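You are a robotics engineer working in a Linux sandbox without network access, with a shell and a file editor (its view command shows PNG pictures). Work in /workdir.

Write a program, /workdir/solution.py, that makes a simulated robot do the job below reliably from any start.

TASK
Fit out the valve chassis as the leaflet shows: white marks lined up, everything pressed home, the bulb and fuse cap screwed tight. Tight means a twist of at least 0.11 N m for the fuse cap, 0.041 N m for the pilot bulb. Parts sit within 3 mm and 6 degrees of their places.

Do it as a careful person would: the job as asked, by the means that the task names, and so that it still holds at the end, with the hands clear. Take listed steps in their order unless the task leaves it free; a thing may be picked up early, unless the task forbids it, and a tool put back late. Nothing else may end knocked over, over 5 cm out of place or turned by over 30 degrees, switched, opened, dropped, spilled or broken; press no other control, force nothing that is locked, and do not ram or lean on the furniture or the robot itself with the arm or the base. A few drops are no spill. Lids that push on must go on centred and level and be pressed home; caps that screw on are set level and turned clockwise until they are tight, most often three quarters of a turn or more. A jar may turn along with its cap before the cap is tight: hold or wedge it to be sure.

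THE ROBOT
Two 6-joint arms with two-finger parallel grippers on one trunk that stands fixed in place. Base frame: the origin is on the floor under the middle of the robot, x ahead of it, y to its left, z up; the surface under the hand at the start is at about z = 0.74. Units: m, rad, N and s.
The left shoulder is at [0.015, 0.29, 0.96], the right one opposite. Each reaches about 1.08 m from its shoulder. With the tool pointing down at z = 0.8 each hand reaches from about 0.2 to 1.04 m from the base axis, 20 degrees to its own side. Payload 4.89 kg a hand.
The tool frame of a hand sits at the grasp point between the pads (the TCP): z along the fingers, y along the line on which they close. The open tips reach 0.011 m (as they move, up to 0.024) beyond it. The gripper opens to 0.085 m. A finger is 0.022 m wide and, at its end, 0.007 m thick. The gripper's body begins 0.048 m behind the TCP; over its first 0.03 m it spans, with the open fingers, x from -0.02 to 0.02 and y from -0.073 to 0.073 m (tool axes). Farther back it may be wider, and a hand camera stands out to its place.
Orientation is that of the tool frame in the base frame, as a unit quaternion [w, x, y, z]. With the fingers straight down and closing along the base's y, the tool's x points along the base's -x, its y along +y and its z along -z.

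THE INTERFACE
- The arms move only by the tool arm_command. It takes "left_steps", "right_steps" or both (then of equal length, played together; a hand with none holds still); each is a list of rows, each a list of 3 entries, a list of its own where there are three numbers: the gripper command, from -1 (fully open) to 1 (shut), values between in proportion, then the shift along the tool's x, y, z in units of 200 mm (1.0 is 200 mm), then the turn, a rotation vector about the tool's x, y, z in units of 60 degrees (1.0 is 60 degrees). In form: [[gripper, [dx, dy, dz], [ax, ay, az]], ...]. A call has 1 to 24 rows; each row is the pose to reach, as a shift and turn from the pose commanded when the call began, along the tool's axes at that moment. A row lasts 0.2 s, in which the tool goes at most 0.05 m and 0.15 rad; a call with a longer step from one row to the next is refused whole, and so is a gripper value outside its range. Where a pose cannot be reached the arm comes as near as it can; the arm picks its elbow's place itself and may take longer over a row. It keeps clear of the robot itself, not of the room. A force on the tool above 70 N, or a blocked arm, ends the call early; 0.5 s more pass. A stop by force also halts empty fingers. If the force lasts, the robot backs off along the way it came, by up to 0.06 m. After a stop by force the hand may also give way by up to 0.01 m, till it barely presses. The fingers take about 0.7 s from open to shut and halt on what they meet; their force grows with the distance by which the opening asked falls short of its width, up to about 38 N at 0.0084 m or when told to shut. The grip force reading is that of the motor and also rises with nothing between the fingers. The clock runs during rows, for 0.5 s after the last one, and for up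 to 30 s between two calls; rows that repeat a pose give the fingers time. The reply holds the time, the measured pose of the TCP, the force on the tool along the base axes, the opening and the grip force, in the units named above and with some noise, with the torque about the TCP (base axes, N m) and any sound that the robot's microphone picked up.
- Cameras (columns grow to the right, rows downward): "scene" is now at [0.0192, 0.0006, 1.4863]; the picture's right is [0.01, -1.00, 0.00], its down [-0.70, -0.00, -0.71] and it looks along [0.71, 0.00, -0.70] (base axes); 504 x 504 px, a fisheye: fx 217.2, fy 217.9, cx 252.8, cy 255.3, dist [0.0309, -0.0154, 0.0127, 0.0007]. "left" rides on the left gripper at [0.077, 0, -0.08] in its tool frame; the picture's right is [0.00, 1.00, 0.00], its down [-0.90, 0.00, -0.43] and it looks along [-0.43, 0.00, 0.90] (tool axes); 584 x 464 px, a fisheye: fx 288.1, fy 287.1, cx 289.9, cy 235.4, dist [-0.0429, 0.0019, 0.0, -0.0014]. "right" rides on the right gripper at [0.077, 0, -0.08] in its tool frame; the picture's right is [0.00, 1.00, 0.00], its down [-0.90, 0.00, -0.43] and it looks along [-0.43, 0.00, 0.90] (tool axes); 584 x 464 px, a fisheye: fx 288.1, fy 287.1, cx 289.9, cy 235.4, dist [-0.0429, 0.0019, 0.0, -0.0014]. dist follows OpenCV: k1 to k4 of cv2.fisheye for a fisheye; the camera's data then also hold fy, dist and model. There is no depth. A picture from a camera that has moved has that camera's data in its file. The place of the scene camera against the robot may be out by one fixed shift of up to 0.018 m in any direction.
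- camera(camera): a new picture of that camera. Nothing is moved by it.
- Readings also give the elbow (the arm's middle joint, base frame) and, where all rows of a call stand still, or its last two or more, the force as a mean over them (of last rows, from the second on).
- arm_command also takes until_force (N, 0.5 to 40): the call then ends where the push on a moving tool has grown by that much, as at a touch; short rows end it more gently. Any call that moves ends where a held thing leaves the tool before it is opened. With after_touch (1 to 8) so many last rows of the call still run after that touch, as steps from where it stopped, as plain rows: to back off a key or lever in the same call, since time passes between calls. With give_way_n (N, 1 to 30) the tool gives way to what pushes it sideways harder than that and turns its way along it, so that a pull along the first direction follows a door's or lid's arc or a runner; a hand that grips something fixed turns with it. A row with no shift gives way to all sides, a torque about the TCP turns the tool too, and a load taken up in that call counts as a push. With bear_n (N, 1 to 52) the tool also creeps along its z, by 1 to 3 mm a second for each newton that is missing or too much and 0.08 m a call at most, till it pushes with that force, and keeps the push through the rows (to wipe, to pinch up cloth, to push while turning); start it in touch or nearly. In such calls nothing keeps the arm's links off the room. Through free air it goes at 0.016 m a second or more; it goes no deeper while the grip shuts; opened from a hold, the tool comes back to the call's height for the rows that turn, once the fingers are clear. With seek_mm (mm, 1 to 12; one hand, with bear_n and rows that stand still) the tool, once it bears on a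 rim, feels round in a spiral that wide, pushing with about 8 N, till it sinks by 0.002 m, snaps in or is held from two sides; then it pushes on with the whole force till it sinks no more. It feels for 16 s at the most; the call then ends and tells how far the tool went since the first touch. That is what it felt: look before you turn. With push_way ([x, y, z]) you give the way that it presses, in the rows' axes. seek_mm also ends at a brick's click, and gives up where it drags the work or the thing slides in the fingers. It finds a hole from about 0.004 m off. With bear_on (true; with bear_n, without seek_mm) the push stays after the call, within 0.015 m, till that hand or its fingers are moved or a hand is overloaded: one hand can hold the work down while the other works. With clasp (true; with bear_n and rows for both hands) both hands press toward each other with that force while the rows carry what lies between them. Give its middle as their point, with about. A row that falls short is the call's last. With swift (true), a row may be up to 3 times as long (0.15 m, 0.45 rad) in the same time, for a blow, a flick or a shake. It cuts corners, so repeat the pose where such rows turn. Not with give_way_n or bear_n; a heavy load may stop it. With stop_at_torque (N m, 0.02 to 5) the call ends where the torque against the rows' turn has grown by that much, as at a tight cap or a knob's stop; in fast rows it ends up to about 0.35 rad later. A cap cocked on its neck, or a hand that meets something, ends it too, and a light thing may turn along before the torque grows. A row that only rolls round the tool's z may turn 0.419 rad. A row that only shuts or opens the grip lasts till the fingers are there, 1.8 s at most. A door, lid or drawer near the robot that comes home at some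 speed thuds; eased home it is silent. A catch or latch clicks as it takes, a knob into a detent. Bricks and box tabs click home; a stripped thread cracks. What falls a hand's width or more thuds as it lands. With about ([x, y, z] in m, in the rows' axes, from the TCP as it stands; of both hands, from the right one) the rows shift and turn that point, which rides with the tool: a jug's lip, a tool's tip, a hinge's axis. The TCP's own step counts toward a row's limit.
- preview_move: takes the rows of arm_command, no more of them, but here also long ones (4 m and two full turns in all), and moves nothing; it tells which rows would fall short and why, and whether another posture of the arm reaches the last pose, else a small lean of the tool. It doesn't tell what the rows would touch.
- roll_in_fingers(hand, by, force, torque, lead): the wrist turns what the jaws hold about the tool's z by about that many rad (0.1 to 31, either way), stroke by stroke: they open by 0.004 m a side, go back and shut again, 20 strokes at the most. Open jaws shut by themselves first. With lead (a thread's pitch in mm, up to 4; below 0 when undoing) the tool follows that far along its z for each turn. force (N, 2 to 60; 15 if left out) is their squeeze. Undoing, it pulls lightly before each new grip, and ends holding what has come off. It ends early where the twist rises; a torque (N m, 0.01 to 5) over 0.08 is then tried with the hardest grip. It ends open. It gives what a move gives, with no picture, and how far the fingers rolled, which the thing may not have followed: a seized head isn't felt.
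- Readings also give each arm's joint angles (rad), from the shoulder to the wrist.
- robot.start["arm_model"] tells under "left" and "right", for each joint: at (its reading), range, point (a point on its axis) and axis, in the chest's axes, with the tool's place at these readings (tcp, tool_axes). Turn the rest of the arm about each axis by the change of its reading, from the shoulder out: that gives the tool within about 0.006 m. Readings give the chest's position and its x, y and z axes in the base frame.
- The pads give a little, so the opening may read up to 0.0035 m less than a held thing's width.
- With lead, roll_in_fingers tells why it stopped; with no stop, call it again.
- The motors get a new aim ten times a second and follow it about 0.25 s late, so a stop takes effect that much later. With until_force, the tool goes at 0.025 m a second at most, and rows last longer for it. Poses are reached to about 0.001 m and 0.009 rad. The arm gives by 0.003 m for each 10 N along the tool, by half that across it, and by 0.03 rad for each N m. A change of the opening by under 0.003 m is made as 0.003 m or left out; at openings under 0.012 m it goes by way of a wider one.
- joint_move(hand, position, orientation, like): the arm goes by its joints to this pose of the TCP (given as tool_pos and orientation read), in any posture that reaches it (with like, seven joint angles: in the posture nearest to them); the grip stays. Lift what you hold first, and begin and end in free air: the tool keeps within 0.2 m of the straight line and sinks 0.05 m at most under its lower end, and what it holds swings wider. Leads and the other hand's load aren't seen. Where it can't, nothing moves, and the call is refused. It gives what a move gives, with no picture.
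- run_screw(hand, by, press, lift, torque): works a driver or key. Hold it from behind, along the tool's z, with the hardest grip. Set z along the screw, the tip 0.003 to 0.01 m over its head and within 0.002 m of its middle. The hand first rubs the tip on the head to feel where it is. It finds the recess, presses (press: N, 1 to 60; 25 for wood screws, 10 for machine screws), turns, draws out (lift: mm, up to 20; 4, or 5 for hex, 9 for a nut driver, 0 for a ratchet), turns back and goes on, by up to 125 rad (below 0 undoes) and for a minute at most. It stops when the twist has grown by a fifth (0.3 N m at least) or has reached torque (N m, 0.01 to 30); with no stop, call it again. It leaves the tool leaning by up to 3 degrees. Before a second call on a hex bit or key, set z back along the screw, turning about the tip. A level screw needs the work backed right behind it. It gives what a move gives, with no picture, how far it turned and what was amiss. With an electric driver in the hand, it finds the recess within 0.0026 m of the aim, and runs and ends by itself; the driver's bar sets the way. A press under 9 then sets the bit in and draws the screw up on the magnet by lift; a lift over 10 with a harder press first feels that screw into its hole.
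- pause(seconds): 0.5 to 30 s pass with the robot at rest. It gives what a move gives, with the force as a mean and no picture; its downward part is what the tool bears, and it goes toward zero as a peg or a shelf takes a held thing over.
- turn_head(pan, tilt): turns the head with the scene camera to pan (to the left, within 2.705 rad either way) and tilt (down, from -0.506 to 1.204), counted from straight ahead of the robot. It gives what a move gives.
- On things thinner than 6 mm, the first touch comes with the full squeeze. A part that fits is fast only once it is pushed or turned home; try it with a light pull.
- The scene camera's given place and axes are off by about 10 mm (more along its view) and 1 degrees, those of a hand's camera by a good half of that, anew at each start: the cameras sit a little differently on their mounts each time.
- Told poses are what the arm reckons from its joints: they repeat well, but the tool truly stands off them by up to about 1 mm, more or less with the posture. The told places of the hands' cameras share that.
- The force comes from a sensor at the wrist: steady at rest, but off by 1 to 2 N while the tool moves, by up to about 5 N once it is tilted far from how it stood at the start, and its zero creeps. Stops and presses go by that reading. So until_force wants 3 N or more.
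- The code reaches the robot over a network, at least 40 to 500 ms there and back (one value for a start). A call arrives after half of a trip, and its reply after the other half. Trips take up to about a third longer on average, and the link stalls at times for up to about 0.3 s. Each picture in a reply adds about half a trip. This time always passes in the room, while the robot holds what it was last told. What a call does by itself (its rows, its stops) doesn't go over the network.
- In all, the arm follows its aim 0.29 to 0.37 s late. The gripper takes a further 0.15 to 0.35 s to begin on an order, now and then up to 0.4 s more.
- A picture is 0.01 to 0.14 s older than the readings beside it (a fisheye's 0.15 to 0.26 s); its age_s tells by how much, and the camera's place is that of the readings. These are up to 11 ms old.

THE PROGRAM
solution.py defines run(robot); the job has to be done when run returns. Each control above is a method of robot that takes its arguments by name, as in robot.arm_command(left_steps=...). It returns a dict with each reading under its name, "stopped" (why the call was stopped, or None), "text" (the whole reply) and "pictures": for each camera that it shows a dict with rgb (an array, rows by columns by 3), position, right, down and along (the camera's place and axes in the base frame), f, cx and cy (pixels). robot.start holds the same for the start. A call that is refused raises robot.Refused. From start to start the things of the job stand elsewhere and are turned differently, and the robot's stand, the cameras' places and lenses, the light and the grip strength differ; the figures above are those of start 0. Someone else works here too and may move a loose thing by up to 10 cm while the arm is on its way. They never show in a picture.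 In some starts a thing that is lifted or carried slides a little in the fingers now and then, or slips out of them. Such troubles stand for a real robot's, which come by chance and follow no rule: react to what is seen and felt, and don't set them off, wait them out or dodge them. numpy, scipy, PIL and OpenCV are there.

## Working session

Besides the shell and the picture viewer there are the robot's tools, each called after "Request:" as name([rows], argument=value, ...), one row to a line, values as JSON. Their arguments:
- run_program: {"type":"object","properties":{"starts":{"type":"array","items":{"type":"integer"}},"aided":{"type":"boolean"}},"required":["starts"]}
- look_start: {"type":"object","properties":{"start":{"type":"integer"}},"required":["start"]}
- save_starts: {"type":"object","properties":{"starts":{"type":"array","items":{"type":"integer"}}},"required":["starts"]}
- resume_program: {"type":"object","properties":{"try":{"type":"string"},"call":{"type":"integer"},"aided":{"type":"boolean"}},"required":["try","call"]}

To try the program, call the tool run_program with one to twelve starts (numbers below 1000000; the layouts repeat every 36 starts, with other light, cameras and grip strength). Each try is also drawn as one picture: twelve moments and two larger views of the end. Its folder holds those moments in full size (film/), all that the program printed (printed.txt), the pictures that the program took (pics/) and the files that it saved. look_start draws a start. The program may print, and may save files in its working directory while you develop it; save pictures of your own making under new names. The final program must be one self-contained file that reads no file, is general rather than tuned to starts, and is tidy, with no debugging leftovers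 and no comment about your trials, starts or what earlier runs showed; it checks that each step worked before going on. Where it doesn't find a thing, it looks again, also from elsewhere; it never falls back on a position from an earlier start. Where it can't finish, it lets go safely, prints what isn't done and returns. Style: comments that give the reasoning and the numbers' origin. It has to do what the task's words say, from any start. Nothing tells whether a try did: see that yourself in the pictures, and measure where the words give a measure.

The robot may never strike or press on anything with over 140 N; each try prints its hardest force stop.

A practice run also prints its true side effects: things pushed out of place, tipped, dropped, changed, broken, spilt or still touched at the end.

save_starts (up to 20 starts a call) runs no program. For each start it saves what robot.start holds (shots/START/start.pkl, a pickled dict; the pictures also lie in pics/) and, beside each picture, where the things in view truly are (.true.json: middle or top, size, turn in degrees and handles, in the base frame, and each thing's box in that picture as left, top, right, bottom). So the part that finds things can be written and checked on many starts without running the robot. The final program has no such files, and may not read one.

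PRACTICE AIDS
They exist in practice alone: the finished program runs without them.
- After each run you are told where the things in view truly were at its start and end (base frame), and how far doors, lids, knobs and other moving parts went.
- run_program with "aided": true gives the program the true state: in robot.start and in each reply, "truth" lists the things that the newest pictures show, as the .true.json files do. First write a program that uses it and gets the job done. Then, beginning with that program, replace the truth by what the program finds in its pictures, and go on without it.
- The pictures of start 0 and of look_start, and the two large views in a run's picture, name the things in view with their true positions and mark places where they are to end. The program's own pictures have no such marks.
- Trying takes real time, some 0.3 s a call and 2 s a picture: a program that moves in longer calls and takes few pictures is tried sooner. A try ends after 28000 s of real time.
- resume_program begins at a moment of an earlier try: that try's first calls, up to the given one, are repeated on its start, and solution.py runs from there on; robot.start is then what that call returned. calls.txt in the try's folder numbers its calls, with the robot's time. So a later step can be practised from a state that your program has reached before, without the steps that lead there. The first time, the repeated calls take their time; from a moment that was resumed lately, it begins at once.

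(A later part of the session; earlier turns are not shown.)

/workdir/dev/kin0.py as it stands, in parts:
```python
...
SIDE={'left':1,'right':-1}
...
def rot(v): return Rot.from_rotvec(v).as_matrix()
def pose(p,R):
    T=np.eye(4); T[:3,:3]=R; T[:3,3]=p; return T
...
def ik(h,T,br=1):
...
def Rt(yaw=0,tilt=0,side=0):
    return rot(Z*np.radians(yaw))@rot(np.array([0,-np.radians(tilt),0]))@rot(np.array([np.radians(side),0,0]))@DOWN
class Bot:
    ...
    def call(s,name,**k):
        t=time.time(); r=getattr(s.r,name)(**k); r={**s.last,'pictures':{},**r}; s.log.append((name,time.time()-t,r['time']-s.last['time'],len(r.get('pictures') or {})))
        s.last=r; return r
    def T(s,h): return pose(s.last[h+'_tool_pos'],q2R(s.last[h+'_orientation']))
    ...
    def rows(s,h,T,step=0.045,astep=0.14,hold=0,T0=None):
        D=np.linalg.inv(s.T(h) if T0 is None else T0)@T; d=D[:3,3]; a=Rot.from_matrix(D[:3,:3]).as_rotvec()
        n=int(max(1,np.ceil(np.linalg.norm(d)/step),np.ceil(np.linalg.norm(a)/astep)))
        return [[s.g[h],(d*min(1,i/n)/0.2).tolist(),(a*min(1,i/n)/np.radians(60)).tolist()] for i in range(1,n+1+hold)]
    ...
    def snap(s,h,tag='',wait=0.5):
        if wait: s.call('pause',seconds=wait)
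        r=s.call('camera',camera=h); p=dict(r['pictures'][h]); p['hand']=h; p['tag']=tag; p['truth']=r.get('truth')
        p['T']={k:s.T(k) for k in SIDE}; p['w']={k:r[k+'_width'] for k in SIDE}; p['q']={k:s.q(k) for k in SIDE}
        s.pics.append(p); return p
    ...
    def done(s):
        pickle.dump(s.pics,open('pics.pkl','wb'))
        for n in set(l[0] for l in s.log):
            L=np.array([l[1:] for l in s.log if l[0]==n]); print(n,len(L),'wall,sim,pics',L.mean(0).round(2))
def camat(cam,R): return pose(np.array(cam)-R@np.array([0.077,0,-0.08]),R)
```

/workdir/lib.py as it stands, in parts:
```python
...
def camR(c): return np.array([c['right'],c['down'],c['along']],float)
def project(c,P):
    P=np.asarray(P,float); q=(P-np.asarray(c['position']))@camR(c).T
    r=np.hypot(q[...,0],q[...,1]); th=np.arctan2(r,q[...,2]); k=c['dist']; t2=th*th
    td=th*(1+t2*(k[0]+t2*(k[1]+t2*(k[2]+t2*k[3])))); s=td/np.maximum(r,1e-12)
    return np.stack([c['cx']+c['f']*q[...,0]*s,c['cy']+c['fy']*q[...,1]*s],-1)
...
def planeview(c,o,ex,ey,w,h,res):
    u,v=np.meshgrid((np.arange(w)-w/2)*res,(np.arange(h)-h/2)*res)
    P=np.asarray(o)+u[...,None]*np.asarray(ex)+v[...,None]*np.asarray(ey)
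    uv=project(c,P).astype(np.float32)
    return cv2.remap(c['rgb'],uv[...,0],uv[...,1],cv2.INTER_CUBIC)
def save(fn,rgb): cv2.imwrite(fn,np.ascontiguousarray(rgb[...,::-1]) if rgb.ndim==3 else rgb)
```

View /workdir/tmp/a.png

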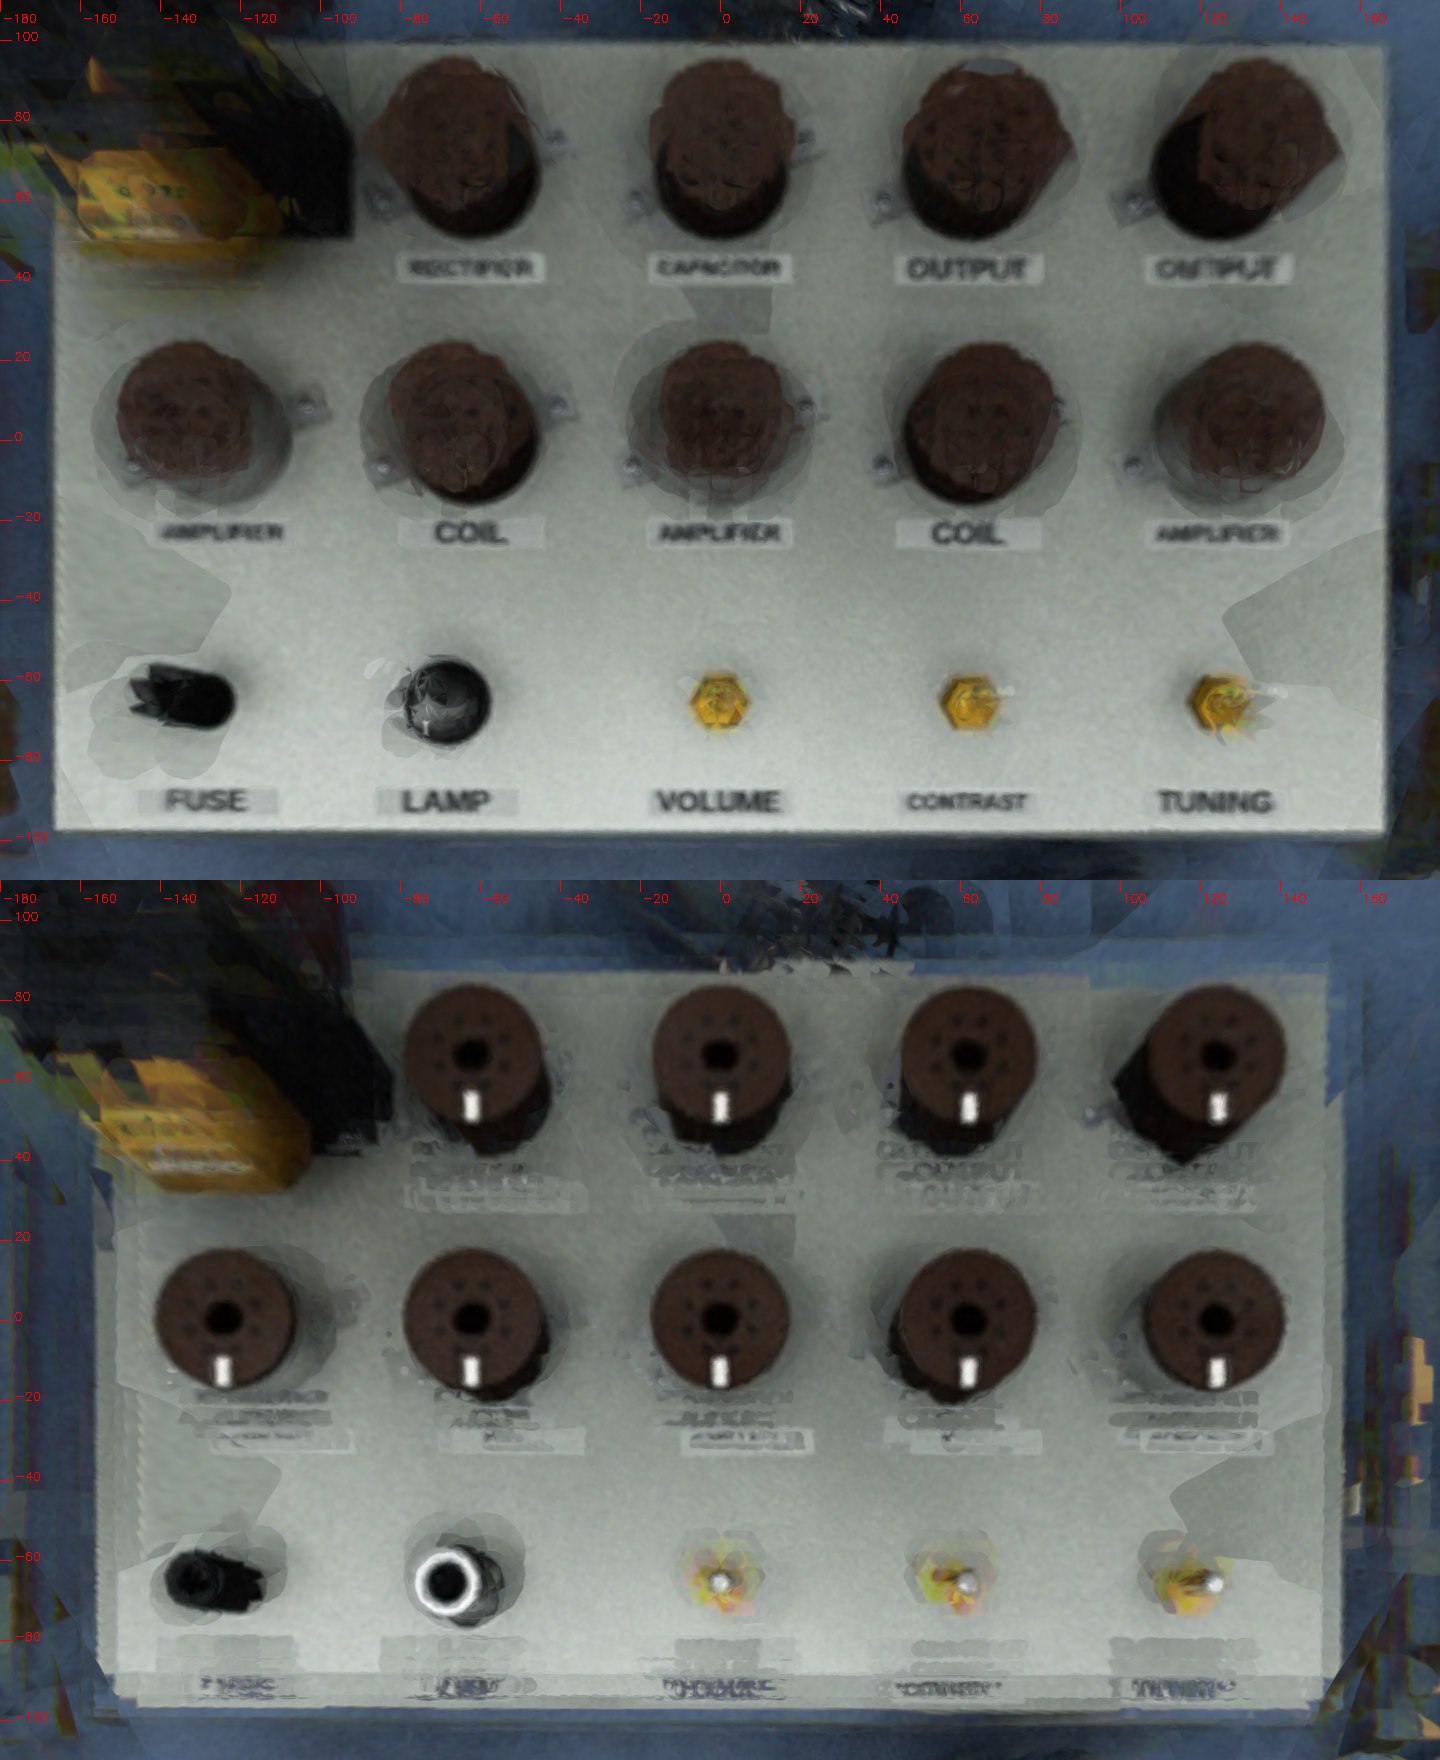

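```bash
cd /workdir
cat > solution.py <<'EOF'
import sys; sys.path.insert(0,'/workdir/dev')
from kin0 import *
def both(b,TL,TR,hold=2):
    while True:
        Ts={'left':TL,'right':TR}; n=max(len(b.rows(h,Ts[h])) for h in SIDE); k={}
        for h in SIDE:
            last=b.rows(h,Ts[h])[-1]
            k[h+'_steps']=[[last[0],(np.array(last[1])*min(1,i/n)).tolist(),(np.array(last[2])*min(1,i/n)).tolist()] for i in range(1,n+1+hold)][:24]
        r=b.call('arm_command',**k)
        if n<=24: return r
def run(robot):
    b=Bot(robot); t=[t for t in robot.start['truth'] if t['name']=='valve chassis'][0]; cx,cy=t['centre'][:2]
    for h in SIDE:
        p=dict(robot.start['pictures'][h]); p.update(hand=h,tag='start',truth=robot.start['truth'],T={k:b.T(k) for k in SIDE},w={k:0.085 for k in SIDE}); b.pics.append(p)
    for (x,yl,yr,tilt) in ((-0.2,0.42,-0.42,-10),(-0.07,0.46,-0.46,-5),(0.08,0.42,-0.42,0),(0.06,0.21,-0.21,-5),(-0.2,0.21,-0.21,-10)):
        r=both(b,camat([cx+x,cy+yl,1.02],Rt(0,tilt)),camat([cx+x,cy+yr,1.02],Rt(0,tilt)))
        if r['stopped']: print(r['stopped'])
        for h in SIDE: b.snap(h,'survey',0)
    for h,o in (('left','right'),('right','left')):
        Ts={o:pose([0.5,0.42*SIDE[o],1.0],Rt())}
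        for x,y,z,yaw,tilt in ((0.12,0,0.94,0,0),(-0.04,0.02,0.93,0,0),(-0.04,0.02,0.93,100,0),(-0.04,0.02,0.93,-100,0),(-0.07,0.05,0.88,0,15)):
            Ts[h]=pose([cx+x,cy+y*SIDE[h],z],Rt(yaw,tilt))
            if x>0.1:
                tl=0
                while ik(h,Ts[h]) is None or ik(h,Ts[h])[3]<0.25: tl+=5; Ts[h]=pose([cx+x-tl*0.001,cy,z],Rt(0,tl))
            r=both(b,Ts['left'],Ts['right'])
            if r['stopped']: print(r['stopped'])
            b.snap(h,'chassis',0)
    b.snap('right','settled',1.0)
    b.pics.append(dict(b.call('camera',camera='scene')['pictures']['scene'],hand='scene',tag='scene',truth=b.last['truth']))
    b.done()
EOF
```

```text
(no output)
```

Request:
run_program(starts=[0,1,2,3,4,5,6,7,8,9], aided=true)

```text
start 0: the program ran to its end; ended at 50 s after 38 calls; force stops 0; side effects: none; picture: runs/006_start0/film.png
truly, at the start (base frame, m): valve chassis middle [0.783, -0.07, 0.787], turned -90.0 degrees; long fuse middle [0.707, -0.318, 0.76], turned -90.0 degrees; rectifier valve middle [0.944, 0.36, 0.758], turned 177.0 degrees; smoothing capacitor middle [0.656, 0.335, 0.755], turned 133.0 degrees; output valve middle [0.624, 0.24, 0.755], turned 124.0 degrees; output valve middle [0.926, -0.069, 0.755], turned 142.0 degrees; small valve middle [0.761, 0.385, 0.754], turned -72.0 degrees; small valve middle [0.623, 0.14, 0.754], turned -70.0 degrees; small valve middle [0.617, 0.042, 0.754], turned 48.0 degrees; coil module middle [0.925, 0.229, 0.756], turned 70.0 degrees; coil module middle [0.932, 0.096, 0.756], turned 123.0 degrees; screening can middle [0.644, -0.154, 0.759], turned -68.0 degrees; screening can middle [0.65, -0.355, 0.759], turned 72.0 degrees; screening can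 middle [0.709, -0.439, 0.775], turned -14.0 degrees; pilot bulb middle [0.756, -0.265, 0.746], turned -2.0 degrees; fuse cap middle [0.926, -0.123, 0.75], turned -156.0 degrees
truly, at the end (base frame, m): valve chassis middle [0.783, -0.07, 0.787], turned -90.0 degrees; long fuse middle [0.707, -0.318, 0.76], turned -90.0 degrees; rectifier valve middle [0.944, 0.36, 0.758], turned 177.0 degrees; smoothing capacitor middle [0.656, 0.335, 0.755], turned 133.0 degrees; output valve middle [0.624, 0.24, 0.755], turned 124.0 degrees; output valve middle [0.926, -0.069, 0.755], turned 142.0 degrees; small valve middle [0.761, 0.385, 0.754], turned -72.0 degrees; small valve middle [0.623, 0.14, 0.754], turned -70.0 degrees; small valve middle [0.617, 0.042, 0.754], turned 48.0 degrees; coil module middle [0.925, 0.229, 0.756], turned 70.0 degrees; coil module middle [0.932, 0.096, 0.756], turned 123.0 degrees; screening can middle [0.644, -0.154, 0.759], turned -68.0 degrees; screening can middle [0.65, -0.355, 0.759], turned 72.0 degrees; screening can middle [0.709, -0.439, 0.775], turned -14.0 degrees; pilot bulb middle [0.756, -0.265, 0.746], turned -2.0 degrees; fuse cap middle [0.926, -0.123, 0.75], turned -156.0 degrees
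camera 22 wall,sim,pics [0.93 0.   1.  ]
arm_command 15 wall,sim,pics [1.65 3.19 0.  ]
pause 1 wall,sim,pics [1.  1.9 0. ]

start 1: the program ran to its end; ended at 47 s after 38 calls; force stops 0; side effects: none; picture: runs/006_start1/film.png
truly, at the start (base frame, m): valve chassis middle [0.831, -0.121, 0.787], turned -90.0 degrees; long fuse middle [0.757, -0.368, 0.76], turned -90.0 degrees; rectifier valve middle [0.916, 0.363, 0.758], turned 86.0 degrees; smoothing capacitor middle [0.779, 0.342, 0.756], turned 142.0 degrees; output valve middle [0.65, 0.199, 0.755], turned -85.0 degrees; output valve middle [0.982, -0.117, 0.755], turned 122.0 degrees; small valve middle [0.658, 0.275, 0.754], turned 2.0 degrees; small valve middle [0.656, -0.1, 0.754], turned -73.0 degrees; small valve middle [0.948, 0.144, 0.754], turned -96.0 degrees; coil module middle [0.969, 0.25, 0.756], turned -109.0 degrees; coil module middle [0.988, 0.067, 0.756], turned -112.0 degrees; screening can middle [0.863, -0.514, 0.775], turned -125.0 degrees; screening can middle [0.771, -0.551, 0.759], turned -177.0 degrees; screening can middle [0.988, -0.477, 0.759], turned 33.0 degrees; pilot bulb middle [0.787, -0.321, 0.746], turned 169.0 degrees; fuse cap middle [0.917, -0.578, 0.75], turned -117.0 degrees
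truly, at the end (base frame, m): valve chassis middle [0.831, -0.121, 0.787], turned -90.0 degrees; long fuse middle [0.757, -0.368, 0.76], turned -90.0 degrees; rectifier valve middle [0.916, 0.363, 0.758], turned 86.0 degrees; smoothing capacitor middle [0.779, 0.342, 0.756], turned 142.0 degrees; output valve middle [0.65, 0.199, 0.755], turned -85.0 degrees; output valve middle [0.982, -0.117, 0.755], turned 122.0 degrees; small valve middle [0.658, 0.275, 0.754], turned 2.0 degrees; small valve middle [0.656, -0.1, 0.754], turned -73.0 degrees; small valve middle [0.948, 0.144, 0.754], turned -96.0 degrees; coil module middle [0.969, 0.25, 0.756], turned -109.0 degrees; coil module middle [0.988, 0.067, 0.756], turned -112.0 degrees; screening can middle [0.863, -0.514, 0.775], turned -125.0 degrees; screening can middle [0.771, -0.551, 0.759], turned -177.0 degrees; screening can middle [0.988, -0.477, 0.759], turned 33.0 degrees; pilot bulb middle [0.787, -0.321, 0.746], turned 169.0 degrees; fuse cap middle [0.917, -0.578, 0.75], turned -117.0 degrees
camera 22 wall,sim,pics [0.94 0.   1.  ]
arm_command 15 wall,sim,pics [1.62 2.99 0.  ]
pause 1 wall,sim,pics [0.85 1.9  0.  ]

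start 2: the program ran to its end; ended at 46 s after 38 calls; force stops 0; side effects: none; picture: runs/006_start2/film.png
truly, at the start (base frame, m): valve chassis middle [0.783, -0.02, 0.787], turned -90.0 degrees; long fuse middle [0.707, -0.268, 0.76], turned -90.0 degrees; rectifier valve middle [0.958, 0.03, 0.758], turned -68.0 degrees; smoothing capacitor middle [0.627, 0.135, 0.756], turned -163.0 degrees; output valve middle [0.649, 0.426, 0.755], turned 112.0 degrees; output valve middle [0.819, 0.464, 0.755], turned 14.0 degrees; small valve middle [0.949, 0.141, 0.754], turned 31.0 degrees; small valve middle [0.61, -0.046, 0.754], turned -150.0 degrees; small valve middle [0.625, 0.047, 0.754], turned 63.0 degrees; coil module middle [0.976, 0.37, 0.756], turned 46.0 degrees; coil module middle [0.612, 0.271, 0.756], turned -83.0 degrees; screening can middle [0.641, -0.331, 0.766], turned 129.0 degrees; screening can middle [0.678, -0.478, 0.759], turned -57.0 degrees; screening can middle [0.782, -0.232, 0.774], turned 82.0 degrees; pilot bulb middle [0.655, -0.195, 0.746], turned 170.0 degrees; fuse cap middle [0.693, -0.398, 0.766], turned 143.0 degrees
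truly, at the end (base frame, m): valve chassis middle [0.783, -0.02, 0.787], turned -90.0 degrees; long fuse middle [0.707, -0.268, 0.76], turned -90.0 degrees; rectifier valve middle [0.958, 0.03, 0.758], turned -68.0 degrees; smoothing capacitor middle [0.627, 0.135, 0.756], turned -163.0 degrees; output valve middle [0.649, 0.426, 0.755], turned 112.0 degrees; output valve middle [0.819, 0.464, 0.755], turned 14.0 degrees; small valve middle [0.949, 0.141, 0.754], turned 31.0 degrees; small valve middle [0.61, -0.046, 0.754], turned -150.0 degrees; small valve middle [0.625, 0.047, 0.754], turned 63.0 degrees; coil module middle [0.976, 0.37, 0.756], turned 46.0 degrees; coil module middle [0.612, 0.271, 0.756], turned -83.0 degrees; screening can middle [0.641, -0.331, 0.766], turned 129.0 degrees; screening can middle [0.678, -0.478, 0.759], turned -57.0 degrees; screening can middle [0.782, -0.232, 0.774], turned 82.0 degrees; pilot bulb middle [0.655, -0.195, 0.746], turned 170.0 degrees; fuse cap middle [0.693, -0.398, 0.766], turned 143.0 degrees
pause 1 wall,sim,pics [0.9 1.9 0. ]
camera 22 wall,sim,pics [0.84 0.   1.  ]
arm_command 15 wall,sim,pics [1.57 2.91 0.  ]

start 3: the program ran to its end; ended at 45 s after 38 calls; force stops 0; side effects: none; picture: runs/006_start3/film.png
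truly, at the start (base frame, m): valve chassis middle [0.68, 0.024, 0.787], turned 180.0 degrees; long fuse middle [0.624, -0.218, 0.76], turned -89.0 degrees; rectifier valve middle [0.867, 0.276, 0.759], turned -89.0 degrees; smoothing capacitor middle [0.553, 0.196, 0.756], turned -29.0 degrees; output valve middle [0.576, 0.514, 0.755], turned -175.0 degrees; output valve middle [0.879, 0.482, 0.755], turned -131.0 degrees; small valve middle [0.67, 0.183, 0.754], turned 177.0 degrees; small valve middle [0.767, 0.526, 0.754], turned 135.0 degrees; small valve middle [0.801, 0.172, 0.754], turned 55.0 degrees; coil module middle [0.566, 0.402, 0.756], turned 67.0 degrees; coil module middle [0.93, 0.359, 0.756], turned 130.0 degrees; screening can middle [0.521, -0.315, 0.759], turned -27.0 degrees; screening can middle [0.916, -0.289, 0.759], turned -30.0 degrees; screening can middle [0.532, -0.245, 0.758], turned -62.0 degrees; pilot bulb middle [0.963, -0.212, 0.746], turned -9.0 degrees; fuse cap middle [0.637, -0.335, 0.766], turned 25.0 degrees
truly, at the end (base frame, m): valve chassis middle [0.68, 0.024, 0.787], turned 180.0 degrees; long fuse middle [0.624, -0.218, 0.76], turned -89.0 degrees; rectifier valve middle [0.867, 0.276, 0.759], turned -89.0 degrees; smoothing capacitor middle [0.553, 0.196, 0.756], turned -29.0 degrees; output valve middle [0.576, 0.514, 0.755], turned -175.0 degrees; output valve middle [0.879, 0.482, 0.755], turned -131.0 degrees; small valve middle [0.67, 0.183, 0.754], turned 177.0 degrees; small valve middle [0.767, 0.526, 0.754], turned 135.0 degrees; small valve middle [0.801, 0.172, 0.754], turned 55.0 degrees; coil module middle [0.566, 0.402, 0.756], turned 67.0 degrees; coil module middle [0.93, 0.359, 0.756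], turned 130.0 degrees; screening can middle [0.521, -0.315, 0.759], turned -27.0 degrees; screening can middle [0.916, -0.289, 0.759], turned -30.0 degrees; screening can middle [0.532, -0.245, 0.758], turned -62.0 degrees; pilot bulb middle [0.963, -0.212, 0.746], turned -9.0 degrees; fuse cap middle [0.637, -0.335, 0.766], turned 25.0 degrees
camera 22 wall,sim,pics [0.84 0.   1.  ]
arm_command 15 wall,sim,pics [1.61 2.87 0.  ]
pause 1 wall,sim,pics [0.83 1.7  0.  ]

start 4: the program ran to its end; ended at 59 s after 38 calls; force stops 0; side effects: none; picture: runs/006_start4/film.png
truly, at the start (base frame, m): valve chassis middle [0.683, -0.07, 0.787], turned -90.0 degrees; long fuse middle [0.59, -0.307, 0.76], turned -88.0 degrees; rectifier valve middle [0.835, 0.097, 0.758], turned 56.0 degrees; smoothing capacitor middle [0.56, 0.304, 0.756], turned 11.0 degrees; output valve middle [0.852, 0.287, 0.755], turned -128.0 degrees; output valve middle [0.525, 0.232, 0.755], turned 52.0 degrees; small valve middle [0.644, 0.407, 0.754], turned 48.0 degrees; small valve middle [0.841, -0.069, 0.754], turned 122.0 degrees; small valve middle [0.535, 0.054, 0.754], turned 11.0 degrees; coil module middle [0.74, 0.37, 0.76], turned 82.0 degrees; coil module middle [0.552, 0.41, 0.756], turned 95.0 degrees; screening can middle [0.604, -0.365, 0.775], turned 166.0 degrees; screening can middle [0.824, -0.281, 0.759], turned 135.0 degrees; screening can middle [0.802, -0.417, 0.759], turned 103.0 degrees; pilot bulb middle [0.721, -0.57, 0.746], turned 100.0 degrees; fuse cap middle [0.536, -0.082, 0.75], turned 161.0 degrees
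truly, at the end (base frame, m): valve chassis middle [0.683, -0.07, 0.787], turned -90.0 degrees; long fuse middle [0.59, -0.307, 0.76], turned -88.0 degrees; rectifier valve middle [0.835, 0.097, 0.758], turned 56.0 degrees; smoothing capacitor middle [0.56, 0.304, 0.756], turned 11.0 degrees; output valve middle [0.852, 0.287, 0.755], turned -128.0 degrees; output valve middle [0.525, 0.232, 0.755], turned 52.0 degrees; small valve middle [0.644, 0.407, 0.754], turned 48.0 degrees; small valve middle [0.841, -0.069, 0.754], turned 122.0 degrees; small valve middle [0.535, 0.054, 0.754], turned 11.0 degrees; coil module middle [0.74, 0.37, 0.76], turned 82.0 degrees; coil module middle [0.552, 0.41, 0.756], turned 95.0 degrees; screening can middle [0.604, -0.365, 0.775], turned 166.0 degrees; screening can middle [0.824, -0.281, 0.759], turned 135.0 degrees; screening can middle [0.802, -0.417, 0.759], turned 103.0 degrees; pilot bulb middle [0.721, -0.57, 0.746], turned 100.0 degrees; fuse cap middle [0.536, -0.082, 0.75], turned 161.0 degrees
camera 22 wall,sim,pics [1. 0. 1.]
arm_command 15 wall,sim,pics [1.65 3.68 0.  ]
pause 1 wall,sim,pics [1.05 2.6  0.  ]

start 5: the program ran to its end; ended at 45 s after 38 calls; force stops 0; side effects: none; picture: runs/006_start5/film.png
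truly, at the start (base frame, m): valve chassis middle [0.733, 0.03, 0.787], turned -90.0 degrees; long fuse middle [0.649, -0.226, 0.76], turned -87.0 degrees; rectifier valve middle [0.889, 0.461, 0.758], turned 53.0 degrees; smoothing capacitor middle [0.884, 0.061, 0.756], turned 99.0 degrees; output valve middle [0.569, 0.296, 0.755], turned 15.0 degrees; output valve middle [0.896, 0.238, 0.755], turned 11.0 degrees; small valve middle [0.719, 0.222, 0.754], turned -93.0 degrees; small valve middle [0.77, 0.495, 0.754], turned 68.0 degrees; small valve middle [0.667, 0.222, 0.771], turned -84.0 degrees; coil module middle [0.562, 0.108, 0.756], turned -59.0 degrees; coil module middle [0.859, 0.365, 0.756], turned 52.0 degrees; screening can middle [0.599, -0.099, 0.759], turned 113.0 degrees; screening can middle [0.568, -0.22, 0.759], turned 81.0 degrees; screening can middle [0.575, -0.288, 0.758], turned 136.0 degrees; pilot bulb middle [0.584, -0.435, 0.746], turned -147.0 degrees; fuse cap middle [0.854, -0.369, 0.75], turned 61.0 degrees
truly, at the end (base frame, m): valve chassis middle [0.733, 0.03, 0.787], turned -90.0 degrees; long fuse middle [0.649, -0.226, 0.76], turned -87.0 degrees; rectifier valve middle [0.889, 0.461, 0.758], turned 53.0 degrees; smoothing capacitor middle [0.884, 0.061, 0.756], turned 99.0 degrees; output valve middle [0.569, 0.296, 0.755], turned 15.0 degrees; output valve middle [0.896, 0.238, 0.755], turned 11.0 degrees; small valve middle [0.719, 0.222, 0.754], turned -93.0 degrees; small valve middle [0.77, 0.495, 0.754], turned 68.0 degrees; small valve middle [0.667, 0.222, 0.771], turned -84.0 degrees; coil module middle [0.562, 0.108, 0.756], turned -59.0 degrees; coil module middle [0.859, 0.365, 0.756], turned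 52.0 degrees; screening can middle [0.599, -0.099, 0.759], turned 113.0 degrees; screening can middle [0.568, -0.22, 0.759], turned 81.0 degrees; screening can middle [0.575, -0.288, 0.758], turned 136.0 degrees; pilot bulb middle [0.584, -0.435, 0.746], turned -147.0 degrees; fuse cap middle [0.854, -0.369, 0.75], turned 61.0 degrees
pause 1 wall,sim,pics [0.86 1.7  0.  ]
camera 22 wall,sim,pics [0.83 0.   1.  ]
arm_command 15 wall,sim,pics [1.57 2.88 0.  ]

start 6: the program ran to its end; ended at 50 s after 38 calls; force stops 0; side effects: none; picture: runs/006_start6/film.png
truly, at the start (base frame, m): valve chassis middle [0.748, -0.007, 0.787], turned -105.0 degrees; long fuse middle [0.706, -0.272, 0.76], turned -90.0 degrees; rectifier valve middle [0.767, 0.432, 0.758], turned -144.0 degrees; smoothing capacitor middle [0.956, 0.384, 0.756], turned -58.0 degrees; output valve middle [0.622, 0.263, 0.755], turned -161.0 degrees; output valve middle [1.008, 0.108, 0.755], turned -75.0 degrees; small valve middle [0.612, 0.363, 0.754], turned -64.0 degrees; small valve middle [0.873, 0.456, 0.754], turned 90.0 degrees; small valve middle [0.653, 0.304, 0.754], turned 9.0 degrees; coil module middle [0.681, 0.477, 0.756], turned 84.0 degrees; coil module middle [1.046, 0.217, 0.756], turned -49.0 degrees; screening can middle [0.874, -0.336, 0.772], turned -45.0 degrees; screening can middle [0.638, -0.238, 0.759], turned 85.0 degrees; screening can middle [0.774, -0.492, 0.759], turned -167.0 degrees; pilot bulb middle [0.763, -0.224, 0.746], turned 0.0 degrees; fuse cap middle [0.917, -0.291, 0.75], turned -29.0 degrees
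truly, at the end (base frame, m): valve chassis middle [0.748, -0.007, 0.787], turned -105.0 degrees; long fuse middle [0.706, -0.272, 0.76], turned -90.0 degrees; rectifier valve middle [0.767, 0.432, 0.758], turned -144.0 degrees; smoothing capacitor middle [0.956, 0.384, 0.756], turned -58.0 degrees; output valve middle [0.622, 0.263, 0.755], turned -161.0 degrees; output valve middle [1.008, 0.108, 0.755], turned -75.0 degrees; small valve middle [0.612, 0.363, 0.754], turned -64.0 degrees; small valve middle [0.873, 0.456, 0.754], turned 90.0 degrees; small valve middle [0.653, 0.304, 0.754], turned 9.0 degrees; coil module middle [0.681, 0.477, 0.756], turned 84.0 degrees; coil module middle [1.046, 0.217, 0.756], turned -49.0 degrees; screening can middle [0.874, -0.336, 0.772], turned -45.0 degrees; screening can middle [0.638, -0.238, 0.759], turned 85.0 degrees; screening can middle [0.774, -0.492, 0.759], turned -167.0 degrees; pilot bulb middle [0.763, -0.224, 0.746], turned 0.0 degrees; fuse cap middle [0.917, -0.291, 0.75], turned -29.0 degrees
arm_command 15 wall,sim,pics [1.65 3.17 0.  ]
pause 1 wall,sim,pics [0.89 2.1  0.  ]
camera 22 wall,sim,pics [0.9 0.  1. ]

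start 7: the program ran to its end; ended at 52 s after 38 calls; force stops 0; side effects: none; picture: runs/006_start7/film.png
truly, at the start (base frame, m): valve chassis middle [0.733, -0.12, 0.787], turned -90.0 degrees; long fuse middle [0.693, -0.343, 0.76], turned -96.0 degrees; rectifier valve middle [0.889, -0.027, 0.758], turned 149.0 degrees; smoothing capacitor middle [0.94, 0.259, 0.756], turned -97.0 degrees; output valve middle [0.859, 0.157, 0.755], turned -49.0 degrees; output valve middle [0.579, 0.197, 0.755], turned -128.0 degrees; small valve middle [0.711, 0.374, 0.754], turned 130.0 degrees; small valve middle [0.647, 0.322, 0.754], turned 86.0 degrees; small valve middle [0.574, -0.083, 0.754], turned 167.0 degrees; coil module middle [0.918, 0.332, 0.756], turned 25.0 degrees; coil module middle [0.582, 0.109, 0.756], turned -139.0 degrees; screening can middle [0.752, -0.466, 0.775], turned 29.0 degrees; screening can middle [0.881, -0.396, 0.758], turned 149.0 degrees; screening can middle [0.924, -0.492, 0.759], turned 180.0 degrees; pilot bulb middle [0.56, -0.34, 0.746], turned -93.0 degrees; fuse cap middle [0.586, -0.468, 0.75], turned 96.0 degrees
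truly, at the end (base frame, m): valve chassis middle [0.733, -0.12, 0.787], turned -90.0 degrees; long fuse middle [0.693, -0.343, 0.76], turned -96.0 degrees; rectifier valve middle [0.889, -0.027, 0.758], turned 149.0 degrees; smoothing capacitor middle [0.94, 0.259, 0.756], turned -97.0 degrees; output valve middle [0.859, 0.157, 0.755], turned -49.0 degrees; output valve middle [0.579, 0.197, 0.755], turned -128.0 degrees; small valve middle [0.711, 0.374, 0.754], turned 130.0 degrees; small valve middle [0.647, 0.322, 0.754], turned 86.0 degrees; small valve middle [0.574, -0.083, 0.754], turned 167.0 degrees; coil module middle [0.918, 0.332, 0.756], turned 25.0 degrees; coil module middle [0.582, 0.109, 0.756], turned -139.0 degrees; screening can middle [0.752, -0.466, 0.775], turned 29.0 degrees; screening can middle [0.881, -0.396, 0.758], turned 149.0 degrees; screening can middle [0.924, -0.492, 0.759], turned 180.0 degrees; pilot bulb middle [0.56, -0.34, 0.746], turned -93.0 degrees; fuse cap middle [0.586, -0.468, 0.75], turned 96.0 degrees
camera 22 wall,sim,pics [0.99 0.   1.  ]
arm_command 15 wall,sim,pics [1.71 3.24 0.  ]
pause 1 wall,sim,pics [0.99 2.1  0.  ]

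start 8: the program ran to its end; ended at 51 s after 38 calls; force stops 0; side effects: none; picture: runs/006_start8/film.png
truly, at the start (base frame, m): valve chassis middle [0.66, -0.067, 0.787], turned -100.0 degrees; long fuse middle [0.589, -0.32, 0.76], turned -103.0 degrees; rectifier valve middle [0.78, 0.275, 0.758], turned -87.0 degrees; smoothing capacitor middle [0.485, 0.177, 0.756], turned 9.0 degrees; output valve middle [0.774, 0.181, 0.755], turned -58.0 degrees; output valve middle [0.485, -0.038, 0.755], turned 56.0 degrees; small valve middle [0.638, 0.373, 0.754], turned -11.0 degrees; small valve middle [0.465, 0.281, 0.754], turned -99.0 degrees; small valve middle [0.746, 0.376, 0.754], turned -124.0 degrees; coil module middle [0.517, 0.369, 0.756], turned -1.0 degrees; coil module middle [0.477, 0.091, 0.756], turned 10.0 degrees; screening can middle [0.608, -0.529, 0.758], turned -139.0 degrees; screening can middle [0.567, -0.486, 0.771], turned -92.0 degrees; screening can middle [0.424, -0.456, 0.759], turned 23.0 degrees; pilot bulb middle [0.435, -0.305, 0.746], turned 51.0 degrees; fuse cap middle [0.73, -0.481, 0.75], turned -170.0 degrees
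truly, at the end (base frame, m): valve chassis middle [0.66, -0.067, 0.787], turned -100.0 degrees; long fuse middle [0.589, -0.32, 0.76], turned -103.0 degrees; rectifier valve middle [0.78, 0.275, 0.758], turned -87.0 degrees; smoothing capacitor middle [0.485, 0.177, 0.756], turned 9.0 degrees; output valve middle [0.774, 0.181, 0.755], turned -58.0 degrees; output valve middle [0.485, -0.038, 0.755], turned 56.0 degrees; small valve middle [0.638, 0.373, 0.754], turned -11.0 degrees; small valve middle [0.465, 0.281, 0.754], turned -99.0 degrees; small valve middle [0.746, 0.376, 0.754], turned -124.0 degrees; coil module middle [0.517, 0.369, 0.756], turned -1.0 degrees; coil module middle [0.477, 0.091, 0.756], turned 10.0 degrees; screening can middle [0.608, -0.529, 0.758], turned -139.0 degrees; screening can middle [0.567, -0.486, 0.771], turned -92.0 degrees; screening can middle [0.424, -0.456, 0.759], turned 23.0 degrees; fuse cap middle [0.73, -0.481, 0.75], turned -170.0 degrees; bulb hood middle [0.653, -0.314, 0.766], turned 82.0 degrees
arm_command 15 wall,sim,pics [1.63 3.21 0.  ]
camera 22 wall,sim,pics [0.83 0.   1.  ]
pause 1 wall,sim,pics [0.9 2.1 0. ]

start 9: the program ran to its end; ended at 59 s after 38 calls; force stops 0; side effects: none; picture: runs/006_start9/film.png
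truly, at the start (base frame, m): valve chassis middle [0.783, -0.12, 0.787], turned -90.0 degrees; long fuse middle [0.707, -0.368, 0.76], turned -90.0 degrees; rectifier valve middle [0.625, 0.156, 0.758], turned 16.0 degrees; smoothing capacitor middle [0.706, 0.309, 0.756], turned -67.0 degrees; output valve middle [0.988, 0.179, 0.755], turned 170.0 degrees; output valve middle [0.886, 0.096, 0.755], turned -27.0 degrees; small valve middle [0.957, 0.312, 0.754], turned -36.0 degrees; small valve middle [0.811, 0.333, 0.754], turned 27.0 degrees; small valve middle [0.622, 0.051, 0.754], turned -154.0 degrees; coil module middle [0.617, 0.337, 0.756], turned 58.0 degrees; coil module middle [0.823, 0.073, 0.773], turned -5.0 degrees; screening can middle [0.82, -0.487, 0.775], turned -145.0 degrees; screening can middle [0.662, -0.568, 0.759], turned -89.0 degrees; screening can middle [0.646, -0.332, 0.759], turned -85.0 degrees; pilot bulb middle [0.909, -0.32, 0.746], turned 22.0 degrees; fuse cap middle [0.832, -0.563, 0.75], turned 161.0 degrees
truly, at the end (base frame, m): valve chassis middle [0.783, -0.12, 0.787], turned -90.0 degrees; long fuse middle [0.707, -0.368, 0.76], turned -90.0 degrees; rectifier valve middle [0.625, 0.156, 0.758], turned 16.0 degrees; smoothing capacitor middle [0.706, 0.309, 0.756], turned -67.0 degrees; output valve middle [0.988, 0.179, 0.755], turned 170.0 degrees; output valve middle [0.886, 0.096, 0.755], turned -27.0 degrees; small valve middle [0.957, 0.312, 0.754], turned -36.0 degrees; small valve middle [0.811, 0.333, 0.754], turned 27.0 degrees; small valve middle [0.622, 0.051, 0.754], turned -154.0 degrees; coil module middle [0.617, 0.337, 0.756], turned 58.0 degrees; coil module middle [0.823, 0.073, 0.773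], turned -5.0 degrees; screening can middle [0.82, -0.487, 0.775], turned -145.0 degrees; screening can middle [0.662, -0.568, 0.759], turned -89.0 degrees; screening can middle [0.646, -0.332, 0.759], turned -85.0 degrees; pilot bulb middle [0.909, -0.32, 0.746], turned 22.0 degrees; fuse cap middle [0.832, -0.563, 0.75], turned 161.0 degrees
arm_command 15 wall,sim,pics [1.75 3.65 0.  ]
pause 1 wall,sim,pics [1.05 2.4  0.  ]
camera 22 wall,sim,pics [1.03 0.   1.  ]
```

```bash
cd /workdir; df -h . | tail -1; du -sh runs/006_start0; for s in 0 1 2 3 4 5 6 7 8 9; do stat -c '%y' runs/006_start$s/pics.pkl; done; python3 -c "
from lib import *
import collections
for s in range(10):
    P=pickle.load(open(f'runs/006_start{s}/pics.pkl','rb'))
    th={}
    for p in P:
        for t in p['truth']: th[(t['name'],tuple(np.round(t['centre'],2)))]=t
    print(s,len(th),[(t['name'],t['centre'],t['tilt']) + ((t['size'],) if s==0 else ()) for k,t in sorted(th.items()) if t['name'] not in ('coil module','small valve','output valve','screening can','valve chassis','rectifier valve','smoothing capacitor','long fuse','pilot bulb','fuse cap')])
P=pickle.load(open(f'runs/006_start5/pics.pkl','rb'))
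ims=[p['rgb'][::-1,::-1] for p in P]
L=[2,4,6,8,10,12,3,5,7,9,11,17]
save('tmp/a.png',cv2.resize(np.vstack([np.hstack([ims[j] for j in L[i:i+3]]) for i in range(0,12,3)]),None,fx=0.85,fy=0.85,interpolation=cv2.INTER_AREA))
"
```

```text
/dev/vda        252G  1.8G   80G   3% /
32M	runs/006_start0
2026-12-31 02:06:36.427005161 +0000
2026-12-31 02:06:35.443005125 +0000
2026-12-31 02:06:49.583005642 +0000
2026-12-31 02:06:33.335005048 +0000
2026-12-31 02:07:09.743006379 +0000
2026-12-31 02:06:48.743005611 +0000
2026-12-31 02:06:53.495005785 +0000
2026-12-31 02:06:36.835005176 +0000
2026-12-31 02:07:07.811006308 +0000
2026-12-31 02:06:55.459005857 +0000
0 17 [('bulb hood', [0.896, -0.35, 0.75], 90, [0.021, 0.021, 0.034])]
1 17 [('bulb hood', [0.778, -0.417, 0.766], 90)]
2 17 [('bulb hood', [0.883, -0.231, 0.75], 90)]
3 18 [('bulb hood', [0.703, -0.328, 0.766], 90), ('small knob', [0.583, -0.26, 0.749], 0)]
4 17 [('bulb hood', [0.527, -0.449, 0.75], 90)]
5 17 [('bulb hood', [0.842, -0.169, 0.75], 90)]
6 17 [('bulb hood', [0.737, -0.475, 0.75], 90)]
7 18 [('bulb hood', [0.633, -0.412, 0.757], 180), ('small knob', [0.599, -0.3, 0.749], 0)]
8 17 [('bulb hood', [0.653, -0.314, 0.766], 89)]
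9 18 [('bulb hood', [0.626, -0.19, 0.75], 90), ('small knob', [0.645, -0.407, 0.749], 0)]
```

View /workdir/tmp/a.png

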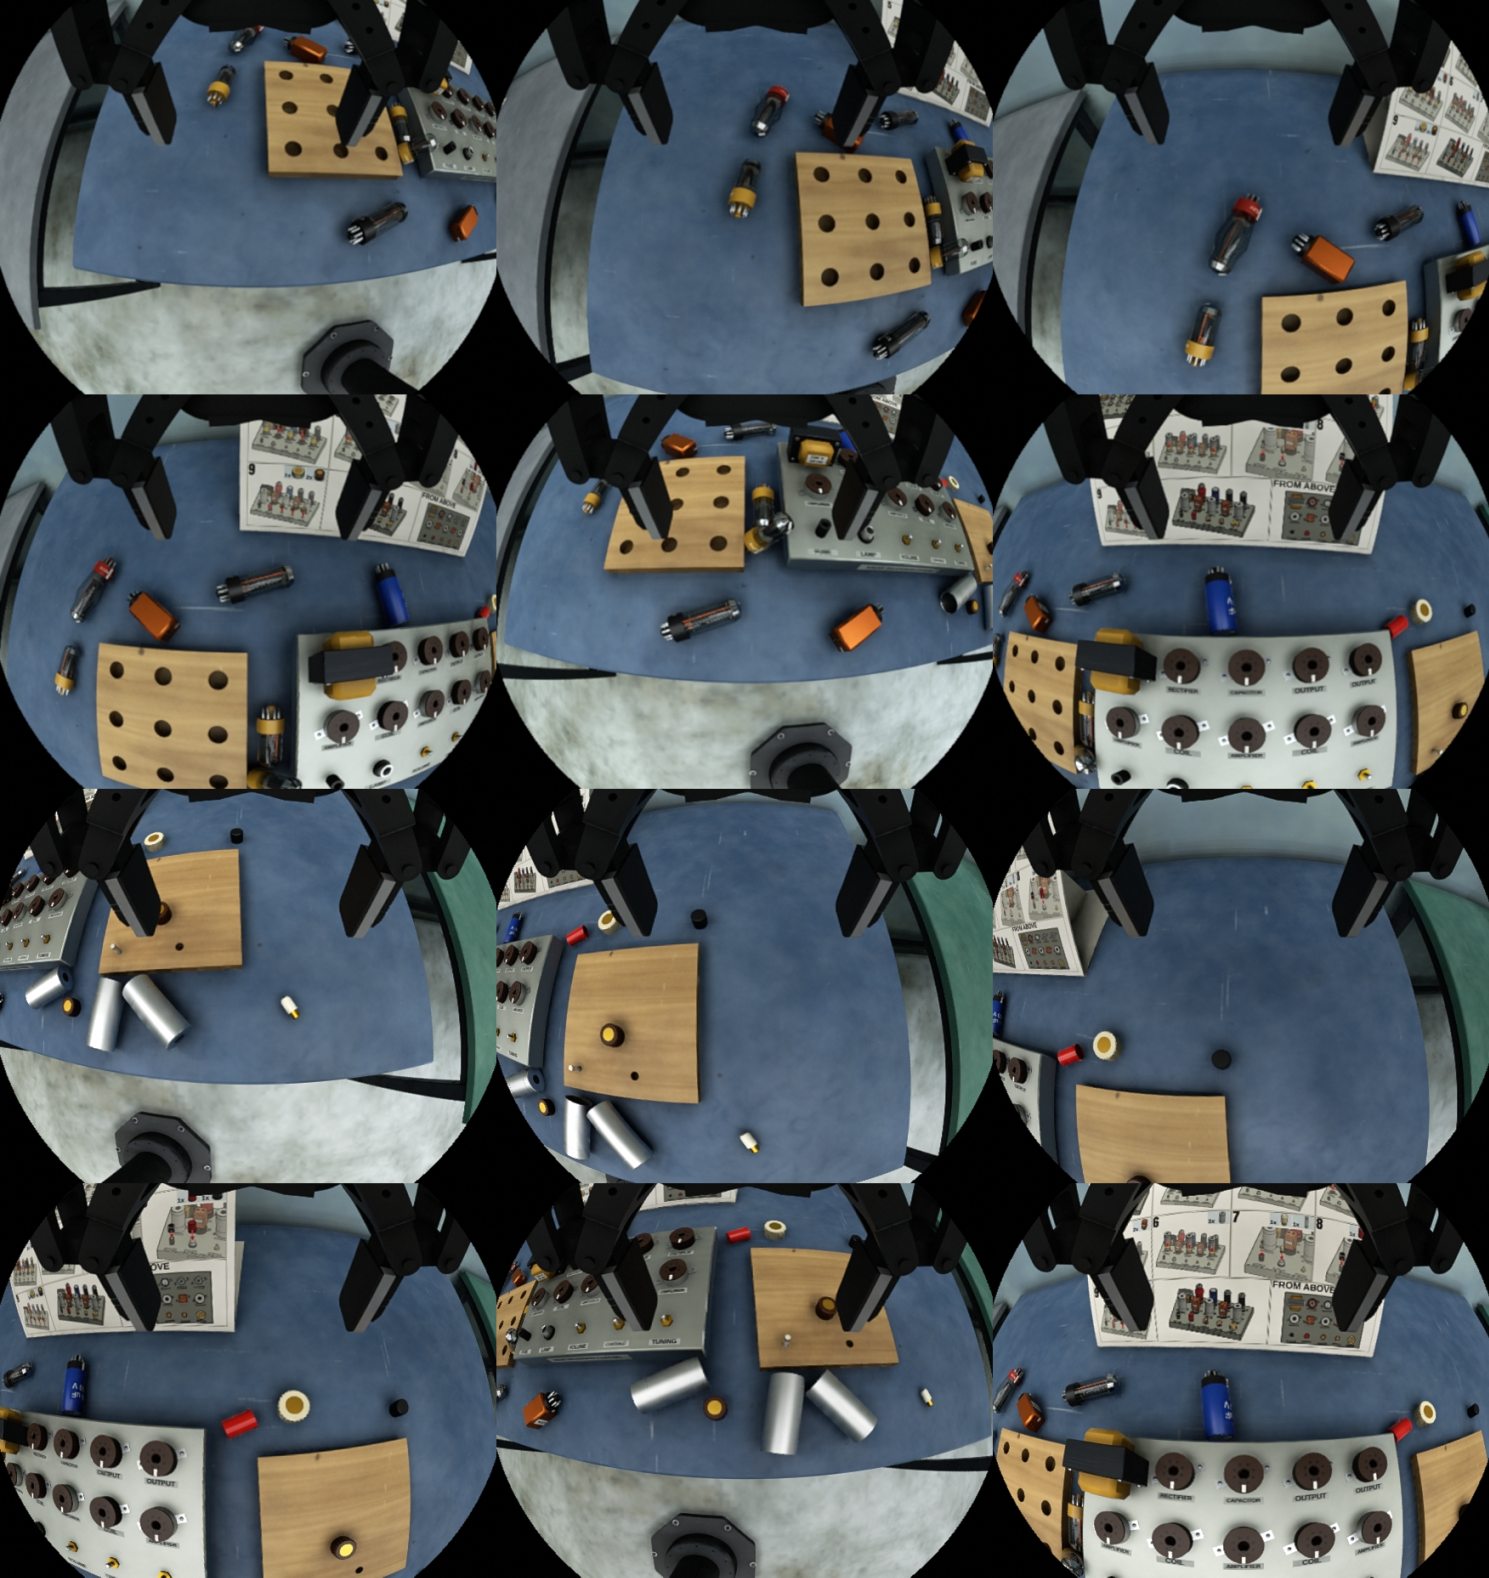

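```bash
cd /workdir; cat > dev/cal.py <<'EOF'
import sys; sys.path.insert(0,'/workdir/dev')
from kin0 import *
CAL0={'left':np.array([-0.0047,0.0004,0.0029,-0.0112,0.002,0.0024]),'right':np.array([0.0077,0.003,-0.011,0.0008,0.0045,0.0075])}
def corr(p,x=None):
    x=CAL0[p['hand']] if x is None else x
    T=p['T'][p['hand']]; c=dict(p); R=T[:3,:3]
    c['position']=T[:3,3]+R@(x[:3]+[0.077,0,-0.08]); c['right'],c['down'],c['along']=camR(p)@rot(R@x[3:6]).T; return c
def grid(im,res,step=0.01):
    im=im.copy(); h,w=im.shape[:2]
    for k in range(-20,21):
        x=int(w/2+k*step/res); y=int(h/2+k*step/res)
        if 0<=x<w: im[:6,x]=(255,255,0); im[-6:,x]=(255,255,0); im[h//2-2:h//2+3,x]=(255,255,0)
        if 0<=y<h: im[y,:6]=(255,255,0); im[y,-6:]=(255,255,0); im[y,w//2-2:w//2+3]=(255,255,0)
    return im
def tile(ims,n):
    ims=list(ims)
    while len(ims)%n: ims.append(ims[0]*0)
    return np.vstack([np.hstack(ims[i:i+n]) for i in range(0,len(ims),n)])
EOF
python3 -c "
import sys; sys.path.insert(0,'dev')
from cal import *
P=[corr(p) for p in pickle.load(open('runs/005_start0/pics.pkl','rb'))]
P+=[corr(p) for p in pickle.load(open('runs/006_start0/pics.pkl','rb'))[:-1]]
tr=json.load(open('shots/0/pics/000_scene.true.json'))['things'][2:]+[dict(name='hood',centre=[0.896,-0.35,0.75]),dict(name='knob',centre=[0.842,-0.386,0.765])]
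ims=[]
for t in tr:
    c=np.array(t['centre']); 
    def sc(p):
        uv=project(p,c); d=p['position']-c
        return (np.linalg.norm(d)*(np.linalg.norm(d)/d[2])**3) if (40<uv[0]<540 and 25<uv[1]<290 and np.hypot(uv[0]-290,uv[1]-235)<250) else 9
    p=min(P,key=sc); im=grid(planeview(p,c,[0,-1,0],[-1,0,0],400,400,0.0003),0.0003)
    cv2.putText(im,t['name']+str(t['centre'][:2]),(10,25),0,0.5,(255,255,0),1); ims.append(im)
save('tmp/a.png',tile(ims,4))
"
```

```text
(no output)
```

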